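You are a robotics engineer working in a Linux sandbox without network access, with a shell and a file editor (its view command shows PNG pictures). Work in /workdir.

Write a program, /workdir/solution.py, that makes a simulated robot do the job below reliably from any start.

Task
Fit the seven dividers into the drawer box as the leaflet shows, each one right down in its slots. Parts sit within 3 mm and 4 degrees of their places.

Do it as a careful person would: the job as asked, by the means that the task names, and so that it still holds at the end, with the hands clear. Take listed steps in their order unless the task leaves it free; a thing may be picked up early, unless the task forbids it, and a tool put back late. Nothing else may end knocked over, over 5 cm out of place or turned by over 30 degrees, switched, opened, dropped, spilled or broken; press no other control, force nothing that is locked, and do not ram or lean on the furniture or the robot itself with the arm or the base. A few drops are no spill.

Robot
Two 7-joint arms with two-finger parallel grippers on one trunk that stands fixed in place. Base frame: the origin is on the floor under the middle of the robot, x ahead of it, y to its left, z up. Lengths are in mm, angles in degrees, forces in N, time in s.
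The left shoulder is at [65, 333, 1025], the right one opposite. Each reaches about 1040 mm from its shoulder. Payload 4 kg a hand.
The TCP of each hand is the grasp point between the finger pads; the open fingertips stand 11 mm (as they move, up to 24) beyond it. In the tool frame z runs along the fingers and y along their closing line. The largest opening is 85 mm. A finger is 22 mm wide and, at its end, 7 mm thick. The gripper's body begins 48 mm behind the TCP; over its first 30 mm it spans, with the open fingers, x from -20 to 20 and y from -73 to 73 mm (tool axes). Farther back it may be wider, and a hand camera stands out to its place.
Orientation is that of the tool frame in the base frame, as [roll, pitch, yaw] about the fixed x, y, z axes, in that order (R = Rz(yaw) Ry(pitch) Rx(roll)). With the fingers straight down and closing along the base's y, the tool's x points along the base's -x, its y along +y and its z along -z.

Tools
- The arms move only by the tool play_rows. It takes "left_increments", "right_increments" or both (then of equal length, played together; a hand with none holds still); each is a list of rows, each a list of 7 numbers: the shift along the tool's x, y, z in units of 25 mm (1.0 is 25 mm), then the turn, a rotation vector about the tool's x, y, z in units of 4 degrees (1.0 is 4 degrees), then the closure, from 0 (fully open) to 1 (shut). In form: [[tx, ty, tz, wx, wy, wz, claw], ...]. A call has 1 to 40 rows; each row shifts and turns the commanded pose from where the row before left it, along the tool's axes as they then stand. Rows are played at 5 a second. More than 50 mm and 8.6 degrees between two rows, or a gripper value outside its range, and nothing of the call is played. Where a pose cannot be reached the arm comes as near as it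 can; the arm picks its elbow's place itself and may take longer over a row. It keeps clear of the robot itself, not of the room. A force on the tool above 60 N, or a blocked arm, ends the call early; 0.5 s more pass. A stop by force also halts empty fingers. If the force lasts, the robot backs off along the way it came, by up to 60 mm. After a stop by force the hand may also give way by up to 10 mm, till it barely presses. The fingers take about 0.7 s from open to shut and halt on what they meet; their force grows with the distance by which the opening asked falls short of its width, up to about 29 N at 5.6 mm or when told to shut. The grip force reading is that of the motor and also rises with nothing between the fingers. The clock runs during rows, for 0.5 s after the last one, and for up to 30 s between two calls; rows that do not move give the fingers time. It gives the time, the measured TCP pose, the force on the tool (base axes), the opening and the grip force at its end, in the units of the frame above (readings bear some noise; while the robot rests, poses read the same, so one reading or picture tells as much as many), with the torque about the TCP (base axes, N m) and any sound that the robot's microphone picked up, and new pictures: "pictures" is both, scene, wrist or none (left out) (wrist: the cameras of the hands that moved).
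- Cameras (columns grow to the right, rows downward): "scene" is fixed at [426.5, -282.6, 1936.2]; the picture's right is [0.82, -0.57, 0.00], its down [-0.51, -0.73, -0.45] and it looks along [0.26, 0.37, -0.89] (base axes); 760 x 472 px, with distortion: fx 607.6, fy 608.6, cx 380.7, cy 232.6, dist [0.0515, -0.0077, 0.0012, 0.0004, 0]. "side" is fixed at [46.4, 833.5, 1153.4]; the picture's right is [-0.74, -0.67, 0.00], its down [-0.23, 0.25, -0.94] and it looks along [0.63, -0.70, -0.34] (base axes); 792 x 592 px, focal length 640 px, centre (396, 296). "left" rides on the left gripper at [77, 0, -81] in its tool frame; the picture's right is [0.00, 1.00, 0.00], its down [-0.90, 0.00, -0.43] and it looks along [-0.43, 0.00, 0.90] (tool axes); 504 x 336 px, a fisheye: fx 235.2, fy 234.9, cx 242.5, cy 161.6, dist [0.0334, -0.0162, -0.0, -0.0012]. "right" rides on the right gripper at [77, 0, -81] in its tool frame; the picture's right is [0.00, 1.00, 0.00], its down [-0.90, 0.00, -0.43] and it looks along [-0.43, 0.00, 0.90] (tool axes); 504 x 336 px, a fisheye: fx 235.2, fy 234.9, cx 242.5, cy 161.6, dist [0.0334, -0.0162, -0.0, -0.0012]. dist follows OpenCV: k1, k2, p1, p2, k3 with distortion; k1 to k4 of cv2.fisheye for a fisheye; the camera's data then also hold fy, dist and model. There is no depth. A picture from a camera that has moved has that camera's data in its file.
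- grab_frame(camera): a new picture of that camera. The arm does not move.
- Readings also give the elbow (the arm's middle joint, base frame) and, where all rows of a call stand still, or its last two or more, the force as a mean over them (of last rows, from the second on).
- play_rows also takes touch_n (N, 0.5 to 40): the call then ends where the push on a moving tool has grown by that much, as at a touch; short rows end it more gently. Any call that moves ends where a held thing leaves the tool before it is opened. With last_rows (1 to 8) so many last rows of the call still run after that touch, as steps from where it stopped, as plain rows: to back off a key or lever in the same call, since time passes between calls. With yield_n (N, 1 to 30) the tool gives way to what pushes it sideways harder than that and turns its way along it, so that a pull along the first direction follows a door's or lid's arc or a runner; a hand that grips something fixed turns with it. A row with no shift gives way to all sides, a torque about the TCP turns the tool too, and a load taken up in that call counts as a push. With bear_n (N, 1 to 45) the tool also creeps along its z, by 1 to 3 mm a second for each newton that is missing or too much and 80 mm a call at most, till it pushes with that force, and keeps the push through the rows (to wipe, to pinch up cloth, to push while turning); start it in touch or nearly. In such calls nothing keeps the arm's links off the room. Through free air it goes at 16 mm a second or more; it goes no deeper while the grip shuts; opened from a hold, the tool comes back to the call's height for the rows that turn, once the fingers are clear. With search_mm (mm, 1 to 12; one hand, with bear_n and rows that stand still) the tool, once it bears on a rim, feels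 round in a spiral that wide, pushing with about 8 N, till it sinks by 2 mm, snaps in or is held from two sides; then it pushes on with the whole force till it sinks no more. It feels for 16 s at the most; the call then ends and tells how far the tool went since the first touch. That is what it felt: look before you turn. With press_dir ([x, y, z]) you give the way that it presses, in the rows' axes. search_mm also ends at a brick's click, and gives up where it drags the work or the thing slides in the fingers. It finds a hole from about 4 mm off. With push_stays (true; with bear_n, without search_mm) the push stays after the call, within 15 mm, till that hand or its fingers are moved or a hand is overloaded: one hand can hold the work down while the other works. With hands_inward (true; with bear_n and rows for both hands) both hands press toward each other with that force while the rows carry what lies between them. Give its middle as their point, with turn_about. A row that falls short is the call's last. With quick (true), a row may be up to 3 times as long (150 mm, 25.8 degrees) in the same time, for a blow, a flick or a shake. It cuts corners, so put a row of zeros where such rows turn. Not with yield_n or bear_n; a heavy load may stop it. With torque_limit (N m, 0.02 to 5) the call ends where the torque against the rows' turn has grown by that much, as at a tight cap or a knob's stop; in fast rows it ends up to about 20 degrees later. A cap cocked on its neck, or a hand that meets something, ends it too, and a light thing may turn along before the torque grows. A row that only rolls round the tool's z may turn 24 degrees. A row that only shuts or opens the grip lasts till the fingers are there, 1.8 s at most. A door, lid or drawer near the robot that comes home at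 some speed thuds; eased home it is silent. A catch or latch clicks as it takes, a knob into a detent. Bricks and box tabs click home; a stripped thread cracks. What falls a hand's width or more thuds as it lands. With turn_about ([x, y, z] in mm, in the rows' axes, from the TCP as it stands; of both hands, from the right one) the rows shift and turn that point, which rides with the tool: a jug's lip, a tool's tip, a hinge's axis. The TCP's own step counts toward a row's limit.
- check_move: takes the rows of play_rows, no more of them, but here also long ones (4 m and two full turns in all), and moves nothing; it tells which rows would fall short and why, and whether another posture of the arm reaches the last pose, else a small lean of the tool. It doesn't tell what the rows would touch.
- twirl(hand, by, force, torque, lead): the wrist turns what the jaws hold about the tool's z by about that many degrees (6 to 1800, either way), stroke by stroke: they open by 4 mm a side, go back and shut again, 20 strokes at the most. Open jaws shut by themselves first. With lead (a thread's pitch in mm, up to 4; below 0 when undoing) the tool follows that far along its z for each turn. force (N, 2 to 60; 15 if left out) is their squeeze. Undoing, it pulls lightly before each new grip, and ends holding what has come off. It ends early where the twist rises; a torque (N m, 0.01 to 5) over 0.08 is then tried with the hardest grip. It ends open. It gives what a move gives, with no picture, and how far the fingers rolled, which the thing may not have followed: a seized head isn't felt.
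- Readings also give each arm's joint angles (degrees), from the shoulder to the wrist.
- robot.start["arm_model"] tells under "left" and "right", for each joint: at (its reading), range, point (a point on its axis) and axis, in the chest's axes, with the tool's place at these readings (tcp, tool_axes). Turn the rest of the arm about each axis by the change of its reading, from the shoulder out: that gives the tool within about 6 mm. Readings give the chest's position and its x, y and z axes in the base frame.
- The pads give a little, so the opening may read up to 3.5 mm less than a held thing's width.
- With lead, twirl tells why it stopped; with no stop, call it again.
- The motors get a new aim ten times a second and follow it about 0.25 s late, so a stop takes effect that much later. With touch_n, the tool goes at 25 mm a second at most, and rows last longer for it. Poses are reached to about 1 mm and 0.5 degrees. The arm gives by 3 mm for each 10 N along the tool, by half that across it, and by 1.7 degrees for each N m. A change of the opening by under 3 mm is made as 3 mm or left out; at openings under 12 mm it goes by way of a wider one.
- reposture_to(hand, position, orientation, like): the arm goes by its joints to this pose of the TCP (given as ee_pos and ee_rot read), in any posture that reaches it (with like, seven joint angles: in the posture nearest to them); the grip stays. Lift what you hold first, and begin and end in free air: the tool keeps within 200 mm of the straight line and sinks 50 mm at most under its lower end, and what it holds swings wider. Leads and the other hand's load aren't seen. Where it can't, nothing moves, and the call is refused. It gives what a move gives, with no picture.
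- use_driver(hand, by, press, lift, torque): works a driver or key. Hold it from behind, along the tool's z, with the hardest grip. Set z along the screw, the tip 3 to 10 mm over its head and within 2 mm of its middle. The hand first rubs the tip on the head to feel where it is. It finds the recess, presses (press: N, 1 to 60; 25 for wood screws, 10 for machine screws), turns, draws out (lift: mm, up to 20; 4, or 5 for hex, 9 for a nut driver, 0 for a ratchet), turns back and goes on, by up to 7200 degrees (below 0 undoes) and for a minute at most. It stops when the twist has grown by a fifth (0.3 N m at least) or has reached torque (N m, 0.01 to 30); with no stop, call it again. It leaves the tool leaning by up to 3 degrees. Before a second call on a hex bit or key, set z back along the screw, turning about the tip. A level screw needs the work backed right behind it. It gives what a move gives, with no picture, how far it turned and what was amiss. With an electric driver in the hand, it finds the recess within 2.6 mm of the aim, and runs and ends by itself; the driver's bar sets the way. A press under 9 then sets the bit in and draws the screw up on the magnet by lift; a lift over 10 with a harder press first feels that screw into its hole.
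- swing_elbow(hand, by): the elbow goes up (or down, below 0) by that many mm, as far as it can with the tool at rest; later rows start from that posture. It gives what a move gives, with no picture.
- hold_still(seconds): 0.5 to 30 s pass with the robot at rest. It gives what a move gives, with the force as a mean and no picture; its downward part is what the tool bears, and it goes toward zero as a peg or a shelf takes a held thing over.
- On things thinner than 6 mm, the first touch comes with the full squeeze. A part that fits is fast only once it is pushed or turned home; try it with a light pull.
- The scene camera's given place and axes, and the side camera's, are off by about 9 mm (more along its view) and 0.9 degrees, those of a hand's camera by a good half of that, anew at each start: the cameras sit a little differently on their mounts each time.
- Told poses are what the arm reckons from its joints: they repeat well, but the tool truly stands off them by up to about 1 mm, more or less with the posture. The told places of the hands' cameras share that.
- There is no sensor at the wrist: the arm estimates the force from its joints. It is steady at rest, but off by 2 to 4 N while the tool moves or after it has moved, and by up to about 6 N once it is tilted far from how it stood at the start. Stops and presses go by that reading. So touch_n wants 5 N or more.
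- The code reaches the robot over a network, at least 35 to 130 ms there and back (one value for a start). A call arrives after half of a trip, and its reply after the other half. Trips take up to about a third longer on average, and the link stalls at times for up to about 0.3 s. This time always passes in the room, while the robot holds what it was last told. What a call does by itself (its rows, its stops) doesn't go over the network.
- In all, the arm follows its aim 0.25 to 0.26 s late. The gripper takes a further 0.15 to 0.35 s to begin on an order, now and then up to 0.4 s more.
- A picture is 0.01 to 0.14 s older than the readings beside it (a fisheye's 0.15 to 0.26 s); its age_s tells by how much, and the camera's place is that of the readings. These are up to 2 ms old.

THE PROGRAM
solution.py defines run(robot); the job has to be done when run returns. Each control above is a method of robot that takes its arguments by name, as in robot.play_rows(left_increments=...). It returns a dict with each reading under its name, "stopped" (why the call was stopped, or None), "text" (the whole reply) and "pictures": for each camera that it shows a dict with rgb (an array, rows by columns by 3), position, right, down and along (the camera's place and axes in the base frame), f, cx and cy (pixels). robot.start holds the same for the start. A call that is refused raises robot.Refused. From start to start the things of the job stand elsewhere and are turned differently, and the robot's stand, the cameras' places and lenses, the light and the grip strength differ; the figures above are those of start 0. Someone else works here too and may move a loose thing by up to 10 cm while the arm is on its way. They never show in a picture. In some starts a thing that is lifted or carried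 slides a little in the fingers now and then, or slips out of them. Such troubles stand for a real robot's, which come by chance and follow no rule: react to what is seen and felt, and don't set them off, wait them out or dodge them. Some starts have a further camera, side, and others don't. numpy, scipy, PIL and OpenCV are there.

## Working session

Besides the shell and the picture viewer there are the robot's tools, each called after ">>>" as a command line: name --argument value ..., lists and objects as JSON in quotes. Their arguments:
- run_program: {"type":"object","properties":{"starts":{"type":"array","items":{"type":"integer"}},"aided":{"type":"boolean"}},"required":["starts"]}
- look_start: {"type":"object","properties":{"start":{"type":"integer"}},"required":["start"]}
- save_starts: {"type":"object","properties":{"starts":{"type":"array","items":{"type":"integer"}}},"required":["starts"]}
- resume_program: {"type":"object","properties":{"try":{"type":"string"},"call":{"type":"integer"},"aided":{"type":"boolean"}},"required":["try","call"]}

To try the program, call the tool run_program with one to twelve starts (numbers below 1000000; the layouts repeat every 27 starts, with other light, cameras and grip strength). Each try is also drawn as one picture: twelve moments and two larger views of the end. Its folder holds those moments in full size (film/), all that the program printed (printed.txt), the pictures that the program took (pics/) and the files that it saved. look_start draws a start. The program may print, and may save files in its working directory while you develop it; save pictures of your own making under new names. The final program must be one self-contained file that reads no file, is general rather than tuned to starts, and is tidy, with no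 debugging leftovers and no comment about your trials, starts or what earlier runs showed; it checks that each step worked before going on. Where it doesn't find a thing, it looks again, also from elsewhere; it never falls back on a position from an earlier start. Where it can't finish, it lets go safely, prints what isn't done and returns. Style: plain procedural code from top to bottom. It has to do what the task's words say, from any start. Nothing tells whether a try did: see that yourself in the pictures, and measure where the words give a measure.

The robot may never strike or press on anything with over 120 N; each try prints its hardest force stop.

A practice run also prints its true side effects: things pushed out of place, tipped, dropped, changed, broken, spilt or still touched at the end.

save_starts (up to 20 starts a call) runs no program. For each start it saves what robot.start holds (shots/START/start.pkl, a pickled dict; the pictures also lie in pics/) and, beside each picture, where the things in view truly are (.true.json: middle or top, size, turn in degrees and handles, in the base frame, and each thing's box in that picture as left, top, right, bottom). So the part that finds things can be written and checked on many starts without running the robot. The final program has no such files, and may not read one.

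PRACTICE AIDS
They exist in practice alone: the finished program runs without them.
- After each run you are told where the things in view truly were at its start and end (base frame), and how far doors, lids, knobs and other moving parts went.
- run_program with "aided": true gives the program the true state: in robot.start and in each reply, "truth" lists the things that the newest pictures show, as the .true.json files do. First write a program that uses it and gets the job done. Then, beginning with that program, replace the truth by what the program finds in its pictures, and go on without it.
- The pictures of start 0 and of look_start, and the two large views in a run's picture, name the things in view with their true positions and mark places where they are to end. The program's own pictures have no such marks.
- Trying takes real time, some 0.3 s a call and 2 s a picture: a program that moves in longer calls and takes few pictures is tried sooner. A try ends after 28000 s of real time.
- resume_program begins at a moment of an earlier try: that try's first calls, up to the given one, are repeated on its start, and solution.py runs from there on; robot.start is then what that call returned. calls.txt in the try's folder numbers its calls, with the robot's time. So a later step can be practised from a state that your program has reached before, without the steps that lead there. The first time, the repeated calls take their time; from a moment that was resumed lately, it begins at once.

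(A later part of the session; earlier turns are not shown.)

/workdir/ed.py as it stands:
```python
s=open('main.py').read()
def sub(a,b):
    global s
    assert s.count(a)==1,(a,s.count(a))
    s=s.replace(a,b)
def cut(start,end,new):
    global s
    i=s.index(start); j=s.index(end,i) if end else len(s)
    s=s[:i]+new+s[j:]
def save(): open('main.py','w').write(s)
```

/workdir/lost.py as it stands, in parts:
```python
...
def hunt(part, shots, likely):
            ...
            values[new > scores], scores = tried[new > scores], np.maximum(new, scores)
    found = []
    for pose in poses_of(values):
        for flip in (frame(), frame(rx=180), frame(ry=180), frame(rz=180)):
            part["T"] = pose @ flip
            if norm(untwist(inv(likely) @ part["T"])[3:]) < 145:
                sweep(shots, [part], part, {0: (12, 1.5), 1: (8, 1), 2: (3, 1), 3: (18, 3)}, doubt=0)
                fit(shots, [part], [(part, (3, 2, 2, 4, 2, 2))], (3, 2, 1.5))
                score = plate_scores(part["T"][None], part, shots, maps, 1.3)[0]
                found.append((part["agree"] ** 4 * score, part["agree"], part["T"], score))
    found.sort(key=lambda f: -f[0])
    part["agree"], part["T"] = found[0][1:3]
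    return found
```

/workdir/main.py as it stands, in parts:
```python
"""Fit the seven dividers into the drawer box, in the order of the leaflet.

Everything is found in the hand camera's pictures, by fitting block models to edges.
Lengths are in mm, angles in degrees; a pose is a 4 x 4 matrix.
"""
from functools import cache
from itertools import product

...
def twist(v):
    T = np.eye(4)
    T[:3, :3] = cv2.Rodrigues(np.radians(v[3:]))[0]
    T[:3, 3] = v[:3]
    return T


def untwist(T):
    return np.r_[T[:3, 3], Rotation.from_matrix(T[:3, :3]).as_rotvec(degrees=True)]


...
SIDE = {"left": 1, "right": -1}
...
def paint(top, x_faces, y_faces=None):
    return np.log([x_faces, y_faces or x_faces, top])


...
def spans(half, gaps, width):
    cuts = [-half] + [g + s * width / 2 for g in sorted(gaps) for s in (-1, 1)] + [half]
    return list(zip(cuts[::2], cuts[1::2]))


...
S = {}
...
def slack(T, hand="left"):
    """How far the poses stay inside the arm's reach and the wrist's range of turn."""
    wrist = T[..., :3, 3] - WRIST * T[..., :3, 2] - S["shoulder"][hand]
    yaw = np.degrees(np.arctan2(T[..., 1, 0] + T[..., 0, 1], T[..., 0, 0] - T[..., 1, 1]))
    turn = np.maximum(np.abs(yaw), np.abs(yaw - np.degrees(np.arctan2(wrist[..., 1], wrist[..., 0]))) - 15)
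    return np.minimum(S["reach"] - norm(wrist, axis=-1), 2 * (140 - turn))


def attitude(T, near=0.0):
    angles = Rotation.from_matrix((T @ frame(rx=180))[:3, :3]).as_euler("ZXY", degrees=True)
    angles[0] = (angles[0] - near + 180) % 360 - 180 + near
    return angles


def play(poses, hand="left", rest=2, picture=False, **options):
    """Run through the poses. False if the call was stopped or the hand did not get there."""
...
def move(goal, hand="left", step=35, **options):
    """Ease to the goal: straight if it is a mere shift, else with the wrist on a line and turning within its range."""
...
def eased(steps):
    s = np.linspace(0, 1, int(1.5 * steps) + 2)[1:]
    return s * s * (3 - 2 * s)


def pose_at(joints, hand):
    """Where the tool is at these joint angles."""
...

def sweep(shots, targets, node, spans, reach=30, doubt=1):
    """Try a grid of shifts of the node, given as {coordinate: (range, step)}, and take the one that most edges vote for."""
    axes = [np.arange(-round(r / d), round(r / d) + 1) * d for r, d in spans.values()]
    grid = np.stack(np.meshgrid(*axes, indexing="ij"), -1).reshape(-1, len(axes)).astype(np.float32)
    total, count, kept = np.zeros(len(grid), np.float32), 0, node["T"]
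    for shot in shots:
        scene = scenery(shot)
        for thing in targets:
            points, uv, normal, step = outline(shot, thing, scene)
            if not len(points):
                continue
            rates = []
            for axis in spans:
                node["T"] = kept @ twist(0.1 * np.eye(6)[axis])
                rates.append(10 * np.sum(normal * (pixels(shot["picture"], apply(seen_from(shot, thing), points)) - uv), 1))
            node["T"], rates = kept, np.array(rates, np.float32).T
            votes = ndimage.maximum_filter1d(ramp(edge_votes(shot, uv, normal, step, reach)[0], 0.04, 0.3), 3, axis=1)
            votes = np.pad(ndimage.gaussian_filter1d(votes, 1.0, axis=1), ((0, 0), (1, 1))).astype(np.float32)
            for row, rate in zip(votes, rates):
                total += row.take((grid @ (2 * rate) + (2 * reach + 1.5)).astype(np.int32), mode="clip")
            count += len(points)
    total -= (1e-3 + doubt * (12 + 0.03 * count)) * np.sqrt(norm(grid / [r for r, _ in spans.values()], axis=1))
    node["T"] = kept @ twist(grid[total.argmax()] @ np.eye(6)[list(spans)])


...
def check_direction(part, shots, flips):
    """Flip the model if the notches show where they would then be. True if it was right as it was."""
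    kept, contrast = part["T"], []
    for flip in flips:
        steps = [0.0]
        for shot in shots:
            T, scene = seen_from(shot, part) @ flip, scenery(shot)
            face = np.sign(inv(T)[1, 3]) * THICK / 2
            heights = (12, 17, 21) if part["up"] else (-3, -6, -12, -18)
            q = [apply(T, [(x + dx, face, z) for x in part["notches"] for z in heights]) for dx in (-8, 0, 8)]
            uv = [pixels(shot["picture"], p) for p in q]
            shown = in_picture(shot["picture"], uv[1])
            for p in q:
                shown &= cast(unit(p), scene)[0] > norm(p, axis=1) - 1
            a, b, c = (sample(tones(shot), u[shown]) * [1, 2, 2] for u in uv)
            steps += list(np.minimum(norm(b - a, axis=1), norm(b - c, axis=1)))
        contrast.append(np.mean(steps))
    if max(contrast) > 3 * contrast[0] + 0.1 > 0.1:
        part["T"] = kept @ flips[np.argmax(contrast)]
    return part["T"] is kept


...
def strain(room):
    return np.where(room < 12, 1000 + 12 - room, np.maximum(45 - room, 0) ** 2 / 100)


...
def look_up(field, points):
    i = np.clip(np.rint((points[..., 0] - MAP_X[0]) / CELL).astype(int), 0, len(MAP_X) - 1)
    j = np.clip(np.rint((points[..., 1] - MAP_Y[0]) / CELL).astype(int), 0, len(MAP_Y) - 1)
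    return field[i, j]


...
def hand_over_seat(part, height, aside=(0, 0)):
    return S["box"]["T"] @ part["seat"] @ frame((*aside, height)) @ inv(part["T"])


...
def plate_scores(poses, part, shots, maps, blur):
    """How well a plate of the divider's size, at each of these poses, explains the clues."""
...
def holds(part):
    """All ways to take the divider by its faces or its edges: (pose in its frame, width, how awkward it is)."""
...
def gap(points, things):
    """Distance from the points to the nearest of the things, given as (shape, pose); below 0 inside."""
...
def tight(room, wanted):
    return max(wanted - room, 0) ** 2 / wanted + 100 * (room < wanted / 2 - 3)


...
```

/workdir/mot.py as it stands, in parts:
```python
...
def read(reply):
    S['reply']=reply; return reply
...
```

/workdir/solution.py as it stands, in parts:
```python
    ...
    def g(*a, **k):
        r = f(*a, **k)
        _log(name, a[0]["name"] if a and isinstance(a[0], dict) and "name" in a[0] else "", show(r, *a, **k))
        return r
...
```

>>> run_program --starts '[200,201,202,203,204,205,206,207,208,209,210,211]' --aided true

```text
start 200: the program ran to its end; ended at 715 s after 293 calls; force stops 0; side effects: none; picture: runs/024_start200/film.png
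truly, at the start (base frame, mm): drawer box middle [749.0, 229.0, 760.0], turned 170.0 degrees; dark long divider middle [748.0, 520.0, 755.0], turned 3.0 degrees; light long divider middle [746.0, 562.0, 755.0], turned 3.0 degrees; cross divider middle [753.0, -8.0, 755.0], turned -27.0 degrees; cross divider middle [715.0, -83.0, 755.0], turned -27.0 degrees; bridge divider middle [744.0, 604.0, 755.0], turned 3.0 degrees; dark short divider middle [696.0, -120.0, 755.0], turned -27.0 degrees; light short divider middle [734.0, -45.0, 755.0], turned -27.0 degrees
truly, at the end (base frame, mm): drawer box middle [699.0, 253.0, 760.0], turned -95.0 degrees; dark long divider middle [656.0, 278.0, 749.0], turned -95.0 degrees; light long divider middle [731.0, 272.0, 749.0], turned -94.0 degrees; cross divider middle [707.0, 349.0, 749.0], turned -5.0 degrees; cross divider middle [698.0, 229.0, 750.0], turned -5.0 degrees; bridge divider middle [702.0, 390.0, 749.0], turned -5.0 degrees; dark short divider middle [621.0, 180.0, 749.0], turned -4.0 degrees; light short divider middle [767.0, 284.0, 749.0], turned -4.0 degrees; narrow divider holder middle [746.0, 562.0, 733.0], turned -87.0 degrees
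All seven dividers are down in their slots.

start 201: the program ran to its end; ended at 546 s after 253 calls; force stops 0; side effects: none; picture: runs/024_start201/film.png
truly, at the start (base frame, mm): drawer box middle [726.0, 222.0, 760.0], turned -83.0 degrees; dark long divider middle [763.0, 520.0, 755.0], turned 13.0 degrees; light long divider middle [753.0, 561.0, 755.0], turned 13.0 degrees; cross divider middle [684.0, -22.0, 755.0], turned -8.0 degrees; cross divider middle [673.0, -106.0, 755.0], turned -8.0 degrees; bridge divider middle [743.0, 601.0, 755.0], turned 13.0 degrees; dark short divider middle [667.0, -147.0, 755.0], turned -8.0 degrees; light short divider middle [678.0, -64.0, 755.0], turned -8.0 degrees; wide divider holder middle [675.0, -85.0, 733.0], turned -98.0 degrees
truly, at the end (base frame, mm): drawer box middle [726.0, 222.0, 760.0], turned -83.0 degrees; dark long divider middle [680.0, 238.0, 749.0], turned -83.0 degrees; light long divider middle [754.0, 247.0, 749.0], turned -83.0 degrees; cross divider middle [715.0, 317.0, 749.0], turned 7.0 degrees; cross divider middle [729.0, 198.0, 749.0], turned 7.0 degrees; bridge divider middle [704.0, 357.0, 749.0], turned 7.0 degrees; dark short divider middle [664.0, 135.0, 749.0], turned 6.0 degrees; light short divider middle [787.0, 265.0, 749.0], turned 7.0 degrees; narrow divider holder middle [753.0, 560.0, 733.0], turned -76.0 degrees
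truly, parts that move: pizza box left side turns from 90 (shut) to 0 (open) degrees: 0 at the start, 0 to 0 on the way, 0 at the end; pizza box left front ear turns from 90 (shut) to 0 (open) degrees: -0 at the start, -0 to -0 on the way, -0 at the end
All seven dividers are down in their slots.

start 202: the program ran to its end; ended at 699 s after 300 calls; force stops 0; side effects: none; picture: runs/024_start202/film.png
truly, at the start (base frame, mm): drawer box middle [765.0, 212.0, 760.0], turned -166.0 degrees; dark long divider middle [709.0, 501.0, 755.0], turned -12.0 degrees; light long divider middle [718.0, 543.0, 755.0], turned -12.0 degrees; cross divider middle [749.0, -28.0, 755.0], turned -19.0 degrees; cross divider middle [722.0, -107.0, 755.0], turned -19.0 degrees; bridge divider middle [727.0, 584.0, 755.0], turned -12.0 degrees; dark short divider middle [708.0, -147.0, 755.0], turned -19.0 degrees; light short divider middle [736.0, -67.0, 755.0], turned -19.0 degrees
truly, at the end (base frame, mm): drawer box middle [639.0, 236.0, 760.0], turned -123.0 degrees; dark long divider middle [612.0, 277.0, 749.0], turned -123.0 degrees; light long divider middle [676.0, 237.0, 749.0], turned -123.0 degrees; cross divider middle [691.0, 316.0, 749.0], turned -33.0 degrees; cross divider middle [626.0, 215.0, 749.0], turned -33.0 degrees; bridge divider middle [706.0, 354.0, 749.0], turned -33.0 degrees; dark short divider middle [535.0, 208.0, 749.0], turned -33.0 degrees; light short divider middle [713.0, 230.0, 749.0], turned -33.0 degrees; narrow divider holder middle [718.0, 542.0, 733.0], turned -102.0 degrees
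truly, parts that move: pizza box inner wall turns from 90 (shut) to 0 (open) degrees: 0 at the start, 0 to 0 on the way, 0 at the end
All seven dividers are down in their slots.

start 203: the program ran to its end; ended at 603 s after 256 calls; force stops 0; side effects: none; picture: runs/024_start203/film.png
truly, at the start (base frame, mm): drawer box middle [759.0, 244.0, 760.0], turned -111.0 degrees; dark long divider middle [760.0, 519.0, 755.0], turned 13.0 degrees; light long divider middle [750.0, 559.0, 755.0], turned 13.0 degrees; cross divider middle [675.0, -35.0, 755.0], turned -4.0 degrees; cross divider middle [669.0, -119.0, 755.0], turned -4.0 degrees; bridge divider middle [741.0, 600.0, 755.0], turned 13.0 degrees; dark short divider middle [666.0, -161.0, 755.0], turned -4.0 degrees; light short divider middle [672.0, -77.0, 755.0], turned -4.0 degrees; wide divider holder middle [671.0, -98.0, 733.0], turned -94.0 degrees
truly, at the end (base frame, mm): drawer box middle [723.0, 269.0, 760.0], turned -102.0 degrees; dark long divider middle [683.0, 299.0, 749.0], turned -102.0 degrees; light long divider middle [756.0, 283.0, 749.0], turned -102.0 degrees; cross divider middle [742.0, 363.0, 749.0], turned -12.0 degrees; cross divider middle [717.0, 245.0, 749.0], turned -12.0 degrees; bridge divider middle [744.0, 403.0, 749.0], turned -12.0 degrees; dark short divider middle [636.0, 206.0, 749.0], turned -12.0 degrees; light short divider middle [794.0, 290.0, 749.0], turned -12.0 degrees; narrow divider holder middle [750.0, 559.0, 733.0], turned -77.0 degrees
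All seven dividers are down in their slots.

start 204: the program ran to its end; ended at 561 s after 243 calls; force stops 0; side effects: none; picture: runs/024_start204/film.png
truly, at the start (base frame, mm): drawer box middle [738.0, 245.0, 760.0], turned -81.0 degrees; dark long divider middle [724.0, 531.0, 755.0], turned -5.0 degrees; light long divider middle [728.0, 573.0, 755.0], turned -5.0 degrees; cross divider middle [719.0, -25.0, 755.0], turned 9.0 degrees; cross divider middle [731.0, -108.0, 755.0], turned 9.0 degrees; bridge divider middle [731.0, 614.0, 755.0], turned -5.0 degrees; dark short divider middle [738.0, -149.0, 755.0], turned 9.0 degrees; light short divider middle [725.0, -66.0, 755.0], turned 9.0 degrees; wide divider holder middle [728.0, -87.0, 733.0], turned -81.0 degrees
truly, at the end (base frame, mm): drawer box middle [738.0, 245.0, 760.0], turned -81.0 degrees; dark long divider middle [691.0, 259.0, 749.0], turned -81.0 degrees; light long divider middle [765.0, 270.0, 749.0], turned -81.0 degrees; cross divider middle [724.0, 340.0, 749.0], turned 9.0 degrees; cross divider middle [742.0, 221.0, 749.0], turned 9.0 degrees; bridge divider middle [711.0, 378.0, 749.0], turned 8.0 degrees; dark short divider middle [679.0, 156.0, 749.0], turned 8.0 degrees; light short divider middle [797.0, 290.0, 749.0], turned 9.0 degrees; narrow divider holder middle [728.0, 573.0, 733.0], turned -95.0 degrees
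All seven dividers are down in their slots.

start 205: the program ran to its end; ended at 854 s after 337 calls; force stops 0; side effects: none; picture: runs/024_start205/film.png
truly, at the start (base frame, mm): drawer box middle [735.0, 207.0, 760.0], turned -167.0 degrees; dark long divider middle [719.0, 502.0, 755.0], turned -11.0 degrees; light long divider middle [726.0, 543.0, 755.0], turned -11.0 degrees; cross divider middle [723.0, -29.0, 755.0], turned -8.0 degrees; cross divider middle [712.0, -112.0, 755.0], turned -8.0 degrees; bridge divider middle [734.0, 584.0, 755.0], turned -11.0 degrees; dark short divider middle [706.0, -154.0, 755.0], turned -8.0 degrees; light short divider middle [718.0, -71.0, 755.0], turned -8.0 degrees; wide divider holder middle [715.0, -91.0, 733.0], turned -98.0 degrees
truly, at the end (base frame, mm): drawer box middle [658.0, 232.0, 760.0], turned -112.0 degrees; dark long divider middle [624.0, 269.0, 749.0], turned -112.0 degrees; light long divider middle [694.0, 240.0, 749.0], turned -112.0 degrees; cross divider middle [695.0, 321.0, 749.0], turned -22.0 degrees; cross divider middle [649.0, 210.0, 749.0], turned -22.0 degrees; bridge divider middle [703.0, 361.0, 749.0], turned -22.0 degrees; dark short divider middle [561.0, 187.0, 749.0], turned -22.0 degrees; light short divider middle [732.0, 241.0, 749.0], turned -23.0 degrees; narrow divider holder middle [726.0, 543.0, 733.0], turned -101.0 degrees
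All seven dividers are down in their slots.

start 206: the program ran to its end; ended at 629 s after 265 calls; force stops 0; side effects: none; picture: runs/024_start206/film.png
truly, at the start (base frame, mm): drawer box middle [729.0, 218.0, 760.0], turned 0.0 degrees; dark long divider middle [722.0, 555.0, 755.0], turned -14.0 degrees; light long divider middle [732.0, 596.0, 755.0], turned -14.0 degrees; cross divider middle [717.0, 33.0, 755.0], turned -12.0 degrees; cross divider middle [699.0, -49.0, 755.0], turned -12.0 degrees; bridge divider middle [743.0, 637.0, 755.0], turned -14.0 degrees; dark short divider middle [691.0, -90.0, 755.0], turned -12.0 degrees; light short divider middle [708.0, -8.0, 755.0], turned -12.0 degrees
truly, at the end (base frame, mm): drawer box middle [703.0, 267.0, 760.0], turned -23.0 degrees; dark long divider middle [666.0, 234.0, 749.0], turned -23.0 degrees; light long divider middle [695.0, 303.0, 749.0], turned -23.0 degrees; cross divider middle [615.0, 305.0, 749.0], turned 67.0 degrees; cross divider middle [725.0, 258.0, 749.0], turned 67.0 degrees; bridge divider middle [575.0, 314.0, 749.0], turned 67.0 degrees; dark short divider middle [747.0, 169.0, 749.0], turned 67.0 degrees; light short divider middle [695.0, 341.0, 749.0], turned 67.0 degrees; narrow divider holder middle [732.0, 596.0, 733.0], turned -104.0 degrees
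All seven dividers are down in their slots.

start 207: the program ran to its end; ended at 677 s after 291 calls; force stops 0; side effects: none; picture: runs/024_start207/film.png
truly, at the start (base frame, mm): drawer box middle [716.0, 230.0, 760.0], turned -89.0 degrees; dark long divider middle [745.0, 495.0, 755.0], turned -4.0 degrees; light long divider middle [748.0, 537.0, 755.0], turned -4.0 degrees; cross divider middle [751.0, -15.0, 755.0], turned -18.0 degrees; cross divider middle [725.0, -95.0, 755.0], turned -18.0 degrees; bridge divider middle [750.0, 579.0, 755.0], turned -4.0 degrees; dark short divider middle [712.0, -135.0, 755.0], turned -18.0 degrees; light short divider middle [738.0, -55.0, 755.0], turned -18.0 degrees; wide divider holder middle [732.0, -75.0, 733.0], turned -108.0 degrees; narrow divider holder middle [748.0, 537.0, 733.0], turned -94.0 degrees
truly, at the end (base frame, mm): drawer box middle [717.0, 230.0, 760.0], turned -89.0 degrees; dark long divider middle [672.0, 250.0, 749.0], turned -89.0 degrees; light long divider middle [747.0, 251.0, 749.0], turned -89.0 degrees; cross divider middle [716.0, 325.0, 749.0], turned 1.0 degrees; cross divider middle [717.0, 206.0, 749.0], turned 1.0 degrees; bridge divider middle [708.0, 366.0, 749.0], turned 1.0 degrees; dark short divider middle [646.0, 149.0, 749.0], turned 1.0 degrees; light short divider middle [782.0, 266.0, 749.0], turned 1.0 degrees; narrow divider holder middle [748.0, 537.0, 733.0], turned -94.0 degrees
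All seven dividers are down in their slots.

start 208: the program ran to its end; ended at 671 s after 281 calls; force stops 0; side effects: none; picture: runs/024_start208/film.png
truly, at the start (base frame, mm): drawer box middle [714.0, 195.0, 760.0], turned 179.0 degrees; dark long divider middle [712.0, 499.0, 755.0], turned -1.0 degrees; light long divider middle [713.0, 541.0, 755.0], turned -1.0 degrees; cross divider middle [704.0, -1.0, 755.0], turned 18.0 degrees; cross divider middle [731.0, -81.0, 755.0], turned 18.0 degrees; bridge divider middle [714.0, 583.0, 755.0], turned -1.0 degrees; dark short divider middle [744.0, -121.0, 755.0], turned 18.0 degrees; light short divider middle [718.0, -41.0, 755.0], turned 18.0 degrees; wide divider holder middle [724.0, -61.0, 733.0], turned -72.0 degrees; narrow divider holder middle [713.0, 541.0, 733.0], turned -91.0 degrees
truly, at the end (base frame, mm): drawer box middle [660.0, 255.0, 760.0], turned -101.0 degrees; dark long divider middle [621.0, 285.0, 749.0], turned -101.0 degrees; light long divider middle [694.0, 269.0, 749.0], turned -101.0 degrees; cross divider middle [679.0, 349.0, 749.0], turned -11.0 degrees; cross divider middle [656.0, 231.0, 749.0], turned -11.0 degrees; bridge divider middle [681.0, 390.0, 750.0], turned -12.0 degrees; dark short divider middle [575.0, 191.0, 749.0], turned -11.0 degrees; light short divider middle [731.0, 277.0, 749.0], turned -11.0 degrees; narrow divider holder middle [713.0, 541.0, 733.0], turned -91.0 degrees
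All seven dividers are down in their slots.

start 209: the program ran to its end; ended at 627 s after 268 calls; force stops 0; side effects: none; picture: runs/024_start209/film.png
truly, at the start (base frame, mm): drawer box middle [780.0, 226.0, 760.0], turned 161.0 degrees; dark long divider middle [737.0, 495.0, 755.0], turned -9.0 degrees; light long divider middle [744.0, 536.0, 755.0], turned -9.0 degrees; cross divider middle [748.0, -34.0, 755.0], turned 1.0 degrees; cross divider middle [749.0, -118.0, 755.0], turned 1.0 degrees; bridge divider middle [751.0, 578.0, 755.0], turned -9.0 degrees; dark short divider middle [749.0, -160.0, 755.0], turned 1.0 degrees; light short divider middle [748.0, -76.0, 755.0], turned 1.0 degrees; narrow divider holder middle [744.0, 536.0, 733.0], turned -99.0 degrees
truly, at the end (base frame, mm): drawer box middle [710.0, 215.0, 760.0], turned -91.0 degrees; dark long divider middle [665.0, 237.0, 749.0], turned -91.0 degrees; light long divider middle [740.0, 236.0, 749.0], turned -91.0 degrees; cross divider middle [711.0, 311.0, 749.0], turned -1.0 degrees; cross divider middle [710.0, 192.0, 749.0], turned -1.0 degrees; bridge divider middle [704.0, 352.0, 749.0], turned -1.0 degrees; dark short divider middle [638.0, 137.0, 749.0], turned -1.0 degrees; light short divider middle [775.0, 250.0, 749.0], turned -1.0 degrees; narrow divider holder middle [744.0, 536.0, 733.0], turned -99.0 degrees
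All seven dividers are down in their slots.

start 210: the program ran to its end; ended at 595 s after 261 calls; force stops 0; side effects: none; picture: runs/024_start210/film.png
truly, at the start (base frame, mm): drawer box middle [768.0, 242.0, 760.0], turned -101.0 degrees; dark long divider middle [739.0, 525.0, 755.0], turned 12.0 degrees; light long divider middle [730.0, 566.0, 755.0], turned 12.0 degrees; cross divider middle [699.0, -35.0, 755.0], turned -21.0 degrees; cross divider middle [669.0, -113.0, 755.0], turned -21.0 degrees; bridge divider middle [721.0, 607.0, 755.0], turned 12.0 degrees; dark short divider middle [654.0, -152.0, 755.0], turned -21.0 degrees; light short divider middle [684.0, -74.0, 755.0], turned -21.0 degrees; wide divider holder middle [676.0, -93.0, 733.0], turned -111.0 degrees; narrow divider holder middle [730.0, 566.0, 733.0], turned -78.0 degrees
truly, at the end (base frame, mm): drawer box middle [725.0, 235.0, 760.0], turned -84.0 degrees; dark long divider middle [679.0, 251.0, 749.0], turned -84.0 degrees; light long divider middle [753.0, 259.0, 749.0], turned -84.0 degrees; cross divider middle [715.0, 331.0, 749.0], turned 6.0 degrees; cross divider middle [728.0, 211.0, 749.0], turned 6.0 degrees; bridge divider middle [703.0, 370.0, 749.0], turned 6.0 degrees; dark short divider middle [663.0, 149.0, 749.0], turned 6.0 degrees; light short divider middle [786.0, 278.0, 749.0], turned 7.0 degrees; narrow divider holder middle [730.0, 566.0, 733.0], turned -78.0 degrees
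All seven dividers are down in their slots.

start 211: the program ran to its end; ended at 553 s after 242 calls; force stops 0; side effects: none; picture: runs/024_start211/film.png
truly, at the start (base frame, mm): drawer box middle [699.0, 262.0, 760.0], turned -87.0 degrees; dark long divider middle [720.0, 506.0, 755.0], turned -12.0 degrees; light long divider middle [729.0, 547.0, 755.0], turned -12.0 degrees; cross divider middle [706.0, -21.0, 755.0], turned -8.0 degrees; cross divider middle [694.0, -104.0, 755.0], turned -8.0 degrees; bridge divider middle [738.0, 588.0, 755.0], turned -12.0 degrees; dark short divider middle [688.0, -146.0, 755.0], turned -8.0 degrees; light short divider middle [700.0, -63.0, 755.0], turned -8.0 degrees; wide divider holder middle [697.0, -84.0, 733.0], turned -98.0 degrees
truly, at the end (base frame, mm): drawer box middle [699.0, 262.0, 760.0], turned -87.0 degrees; dark long divider middle [653.0, 280.0, 749.0], turned -87.0 degrees; light long divider middle [728.0, 285.0, 749.0], turned -87.0 degrees; cross divider middle [694.0, 357.0, 749.0], turned 3.0 degrees; cross divider middle [701.0, 238.0, 749.0], turned 4.0 degrees; bridge divider middle [684.0, 397.0, 749.0], turned 4.0 degrees; dark short divider middle [633.0, 179.0, 749.0], turned 4.0 degrees; light short divider middle [762.0, 302.0, 749.0], turned 3.0 degrees; narrow divider holder middle [729.0, 547.0, 733.0], turned -102.0 degrees
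All seven dividers are down in their slots.
```

```bash
cd /workdir && ls runs | sed 's/_start.*//' | sort -u | tail -3 && cp main.py v/main_024.py && python3 lg2.py 024 | sed -E 's/[0-9]+:sight False [0-9.]+ \[[^]]*\]/sF/g' | cut -c1-600; grep -h "inspect" runs/024_start*/log.txt | cut -d'|' -f3
```

```text
022
023
024
start200 [1, 1, 1, 1, 1, 1, 1] survey drag[700,274,-95] 
  66 SLIP 67:pick False [  2.8   0.1 -25. ] [-14.  53.  17.  68. -33.  40 hunt[746,562,755,0,0,3] up:left
start201 [1, 1, 1, 1, 1, 1, 1] survey
start202 [1, 1, 1, 1, 1, 1, 1] survey drag[650,254,-123] 
  67 SLIP hunt[703,296,800,0,0,-85] up:left
start203 [1, 1, 1, 1, 1, 1, 1] survey drag[727,290,-102]
start204 [1, 1, 1, 1, 1, 1, 1] survey
start205 [1, 1, 1, 1, 1, 1, 1] survey drag[666,252,-113] 
  151 SLIP 152:pick False [ -7.7   0.2 -25.1] [ 54.  63.  44.  49. -31.  55 hunt[707,-112,756,0,0,-8] up:left 
  197 SLIP 198:pick False [-11.3   0.1 -25. ] [-18.  54.  20.  67. -44.  49 hunt[734,585,756,1,0,-12] 
  217 SLIP up:left hunt[734,584,755,0,2,-11] up:left 
  262 SLIP 263:pick False [ -8.2  -0.1 -24.9] [ 36.  57.  -1.  52.  16.  50 hunt[717,-71,755,-1,-1,-8] up:left
start206 [1, 1, 1, 1, 1, 1, 1] survey drag[684,276,-23]
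start207 [1, 1, 1, 1, 1, 1, 1] survey 
  245 SLIP 246:pick False [-18.1   0.  -25. ] [ 52.  63.  39.  46. -31.  54 hunt[696,-130,754,1,-1,-18] up:left
start208 [1, 1, 1, 1, 1, 1, 1] survey drag[664,276,-101] 
  207 SLIP 208:pick False [ 19.    0.  -25.2] [ 53.  68.  50.  46. -29.  61 hunt[723,-39,757,0,0,19] up:left 265:touch
start209 [1, 1, 1, 1, 1, 1, 1] survey drag[709,237,-91] 253:touch
start210 [1, 1, 1, 1, 1, 1, 1] survey drag[723,256,-84]
start211 [1, 1, 1, 1, 1, 1, 1] survey
 inspect  0.5/0.91 0.3/0.98 0.2/0.97 -0.6/0.84 -0.3/1.00 -0.2/0.92 0.1/0.91
 inspect  0.1/0.98 -0.6/0.92 -1.1/0.98 -0.5/0.96 -0.6/1.00 -0.4/0.97 -0.3/0.97
 inspect  -0.5/0.77 1.2/0.98 -0.9/1.00 -0.8/1.00 -1.2/0.94 -1.2/0.96 1.5/0.94
 inspect  -0.6/0.86 0.1/0.97 -0.5/0.99 -0.4/1.00 -0.7/0.99 -0.9/0.98 0.1/1.00
 inspect  -0.1/0.96 0.0/0.96 -0.3/0.98 -0.7/1.00 -0.8/0.98 -0.7/0.98 -0.2/0.96
 inspect  -0.3/0.97 0.4/0.98 -0.4/0.99 -1.2/0.96 -0.0/0.98 -0.7/1.00 1.1/0.97
 inspect  0.6/0.94 -0.5/0.95 0.3/0.99 -0.2/1.00 0.2/0.98 0.1/0.98 -0.2/0.98
 inspect  0.0/0.92 -0.1/0.96 -0.9/0.98 -1.2/0.98 -0.9/0.94 -1.3/1.00 0.6/0.79
 inspect  -0.2/0.91 -0.1/0.97 -0.7/0.98 -0.6/0.99 -0.9/0.96 -0.9/0.99 -0.1/1.00
 inspect  0.0/0.92 -0.3/0.92 -0.7/1.00 -0.7/1.00 -0.9/0.97 -1.7/0.97 0.2/0.75
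 inspect  1.0/0.95 -0.5/0.93 -0.5/0.99 -0.1/0.98 -0.3/0.99 0.7/0.90 -0.2/0.93
 inspect  0.1/0.94 -0.1/0.94 -0.6/1.00 -0.4/1.00 -0.6/0.99 -0.2/0.98 -0.2/0.99
```

```bash
cd /workdir && awk 'length>130{print NR": "length": "$0}' main.py; grep -n "#" main.py | grep -v "# -----"
```

```text
79: 131: WOODS = {"light": paint((215, 165, 90), (195, 145, 68), (170, 122, 48)), "dark": paint((135, 90, 68), (110, 72, 52), (88, 56, 36))}
170: 138:     S.update(robot=robot, reply=robot.start, closure={"left": 0.0, "right": 0.0}, shoulder={}, parts=[], calibrated=False, surveyed=False)
264: 132:         return play([start @ twist(s * change) for s in eased(max(norm(change[:3]) / step, norm(change[3:]) / 3))], hand, **options)
297: 133:         return np.r_[untwist(inv(goal) @ pose_at(joints, hand)) * [1, 1, 1, 5, 5, 5], (joints - easy) * [1, 1, 1, 1, 2, 1, 0.5] / 20]
317: 138:             S["reply"] = S["robot"].reposture_to(hand=hand, position=T[:3, 3].tolist(), orientation=angles.tolist(), like=joints.tolist())
912: 136:         poses = [raised(a @ twist(s * untwist(inv(a) @ b)) @ grasp, 4) for a, b in zip(path[done - 1:], leg) for s in (1 / 3, 2 / 3, 1)]
1081: 138:     free = [(S["box"], (1, 1, 0.3, 0.03, 0.03, 0.3)), (shots[1]["eye"], (0.7, 0.7, 0.7, 0.1, 0.1, 0.1)), (part, (2, 0.3, 2, 0.2, 1, 0.2))]
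1124: 132:             if slack(hand_over_seat(part, 0)) < 5 or not move(hand_over_seat(part, depth + 20, aside), step=10, rest=0, touch_n=10):
1202: 131:     points = np.array([(x * h, 0, z * w) for z in (-1, 1, -0.4, 0.4) for x in s] + [(x * h, 0, z * w) for x in (-1, 1) for z in t])
1220: 135:             total[i:i + 10000] += np.sum(match * shown[:, rim], 1) + np.sum((face[v, u] * shown)[:, 16:32] * np.tile(width, 2), 1) / 40
1254: 131:             found.append((part["agree"] ** 4 * plate_scores(part["T"][None], part, shots, maps, 1.3)[0], part["agree"], part["T"]))
1262: 140:     places = [last[:3, 3], (last[:3, 3] + home) / 2, home] + [last[:3, 3] + d for d in ((-90, 0, 0), (90, 0, 0), (0, 130, 0), (0, -130, 0))]
1354: 141:     for hand, ways, extra in (("left", fitting_holds(part), 0), ("left", standing, 4), ("right", holds(part), 8), ("left", holds(part), 20)):
1361: 140:                 cost = extra + awkward + strain(room) / 3 + tight(gap(points, things), 4) + 10 * (look_up(S["clutter"], points).min() < -20)
84:# The box's x runs to the knob. A divider's x runs along it, and its origin is its middle.
85:# name, wood, length, notches, notches up?, seat (x, y, turn), where the fingers fit, holder, slot
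163:# What the program knows. A thing has a shape and a pose T on its carrier "on":
164:# another thing, a hand's name, or None for the base frame.
470:    # Overexposed faces look wider than they are.
723:    # With few dividers left, the holder may as well stand on their other side.
908:    # Taking some of the box's weight lets it turn with less twist on the fingers.
995:    # A holder that has been moved may fit its model one slot off.
1121:            # An end that caught on the wall has stayed high: aim away from it.
1410:        # The fingers have no room: slide the box away, unless the divider lies in it.
```

```bash
cd /workdir && cat > e5.py <<'EOF'
from ed import *
import ed
cut('"""Fit the seven dividers','from functools','''"""Fit the seven dividers into the drawer box, in the order of the leaflet.

The left hand does the work; the right hand's camera watches from the side. Everything is found in the
hand cameras' pictures, by fitting block models to edges. A divider that slips out is sought and taken up again.
Lengths are in mm, angles in degrees; a pose is a 4 x 4 matrix.
"""
''')
sub('''(170, 122, 48)), "dark": paint(''','''(170, 122, 48)),
         "dark": paint(''')
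sub('''closure={"left": 0.0, "right": 0.0}, shoulder={}, parts=[], calibrated=False, surveyed=False)''','''closure={"left": 0.0, "right": 0.0},
             shoulder={}, parts=[], calibrated=False, surveyed=False)''')
sub('''        return play([start @ twist(s * change) for s in eased(max(norm(change[:3]) / step, norm(change[3:]) / 3))], hand, **options)
    twisted = -SIDE[hand] * S["reply"][hand + "_joint angles"][6]
    a, b, poses = attitude(start, twisted), attitude(goal), []
''','''        shares = eased(max(norm(change[:3]) / step, norm(change[3:]) / 3))
        return play([start @ twist(s * change) for s in shares], hand, **options)
    wound = -SIDE[hand] * S["reply"][hand + "_joint angles"][6]
    a, b, poses = attitude(start, wound), attitude(goal), []
''')
sub('''        return np.r_[untwist(inv(goal) @ pose_at(joints, hand)) * [1, 1, 1, 5, 5, 5], (joints - easy) * [1, 1, 1, 1, 2, 1, 0.5] / 20]
''','''        return np.r_[untwist(inv(goal) @ pose_at(joints, hand)) * [1, 1, 1, 5, 5, 5],
                     (joints - easy) * [1, 1, 1, 1, 2, 1, 0.5] / 20]
''')
sub('''position=T[:3, 3].tolist(), orientation=angles.tolist(), like=joints.tolist())''','''position=T[:3, 3].tolist(),
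                                                 orientation=angles.tolist(), like=joints.tolist())''')
sub('''@ grasp, 4) for a, b in zip(path[done - 1:], leg) for s in''','''@ grasp, 4)
                 for a, b in zip(path[done - 1:], leg) for s in''')
sub('''(0.7, 0.7, 0.7, 0.1, 0.1, 0.1)), (part, (2, 0.3, 2, 0.2, 1, 0.2))]''','''(0.7, 0.7, 0.7, 0.1, 0.1, 0.1)),
            (part, (2, 0.3, 2, 0.2, 1, 0.2))]''')
sub('''            if slack(hand_over_seat(part, 0)) < 5 or not move(hand_over_seat(part, depth + 20, aside), step=10, rest=0, touch_n=10):
                return False
''','''            if slack(hand_over_seat(part, 0)) < 5:
                return False
            if not move(hand_over_seat(part, depth + 20, aside), step=10, rest=0, touch_n=10):
                return False
''')
sub('''for x in s] + [(x * h, 0, z * w) for x in (-1, 1) for z in t])''','''for x in s]
                      + [(x * h, 0, z * w) for x in (-1, 1) for z in t])''')
sub('''            total[i:i + 10000] += np.sum(match * shown[:, rim], 1) + np.sum((face[v, u] * shown)[:, 16:32] * np.tile(width, 2), 1) / 40
''','''            filled = np.sum((face[v, u] * shown)[:, 16:32] * np.tile(width, 2), 1) / 40
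            total[i:i + 10000] += np.sum(match * shown[:, rim], 1) + filled
''')
sub('''            found.append((part["agree"] ** 4 * plate_scores(part["T"][None], part, shots, maps, 1.3)[0], part["agree"], part["T"]))
''','''            score = plate_scores(part["T"][None], part, shots, maps, 1.3)[0]
            found.append((part["agree"] ** 4 * score, part["agree"], part["T"]))
''')
sub('''    places = [last[:3, 3], (last[:3, 3] + home) / 2, home] + [last[:3, 3] + d for d in''','''    places = [last[:3, 3], (last[:3, 3] + home) / 2, home]
    places += [last[:3, 3] + d for d in''')
sub('''("left", standing, 4), ("right", holds(part), 8),''','''("left", standing, 4),
                              ("right", holds(part), 8),''')
sub('''                cost = extra + awkward + strain(room) / 3 + tight(gap(points, things), 4) + 10 * (look_up(S["clutter"], points).min() < -20)
''','''                cost = extra + awkward + strain(room) / 3 + tight(gap(points, things), 4)
                cost += 10 * (look_up(S["clutter"], points).min() < -20)
''')
sub('def sweep(shots, targets, node, spans, reach','def sweep(shots, targets, node, ranges, reach')
sub('for r, d in spans.values()]\n','for r, d in ranges.values()]\n')
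sub('for axis in spans:','for axis in ranges:')
sub('for r, _ in spans.values()]','for r, _ in ranges.values()]')
sub('np.eye(6)[list(spans)]','np.eye(6)[list(ranges)]')
sub('heights = (12, 17, 21) if','levels = (12, 17, 21) if')
sub('for x in part["notches"] for z in heights])','for x in part["notches"] for z in levels])')
save()
EOF
python3 e5.py && python3 - <<'EOF'
import ast,re,builtins
src=open('/workdir/main.py').read(); t=ast.parse(src)
top={n.name for n in t.body if isinstance(n,ast.FunctionDef)}|{x.id for n in t.body if isinstance(n,ast.Assign) for tt in n.targets for x in ast.walk(tt) if isinstance(x,ast.Name)}
imp={(a.asname or a.name) for n in t.body if isinstance(n,(ast.Import,ast.ImportFrom)) for a in n.names}
for n in top|imp:
    if len(re.findall(r'\b'+n+r'\b',src))<2: print('unused',n)
for f in t.body:
    if isinstance(f,ast.FunctionDef):
        st={x.id for x in ast.walk(f) if isinstance(x,ast.Name) and isinstance(x.ctx,ast.Store)}|{a.arg for a in ast.walk(f) if isinstance(a,ast.arg)}|{g.name for g in ast.walk(f) if isinstance(g,ast.FunctionDef) and g is not f}
        ld={x.id for x in ast.walk(f) if isinstance(x,ast.Name) and isinstance(x.ctx,ast.Load)}
        if st-ld-{'_'}: print('unused local',f.name,st-ld)
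        if st&top: print('shadows',f.name,st&top)
        u=ld-st-top-imp-set(dir(builtins))
        if u: print('undefined',f.name,u)
print(len(src.split('\n')),max(map(len,src.split('\n'))))
EOF
grep -nE "open\(|truth|pickle|imwrite|print\(" main.py; diff <(python3 -c "print(open('v/main_024.py').read())") main.py | grep -c '^[<>]'; cp main.py solution.py && python3 -m py_compile solution.py && md5sum solution.py && cp main.py v/main_025.py
```

```text
unused run
1477 130
1476:    print("Not done: " + ", ".join(p["name"] for p in missing) if missing else "All seven dividers are down in their slots.")
65
2eb351cda20ba5a30542249a25d687de  solution.py
```

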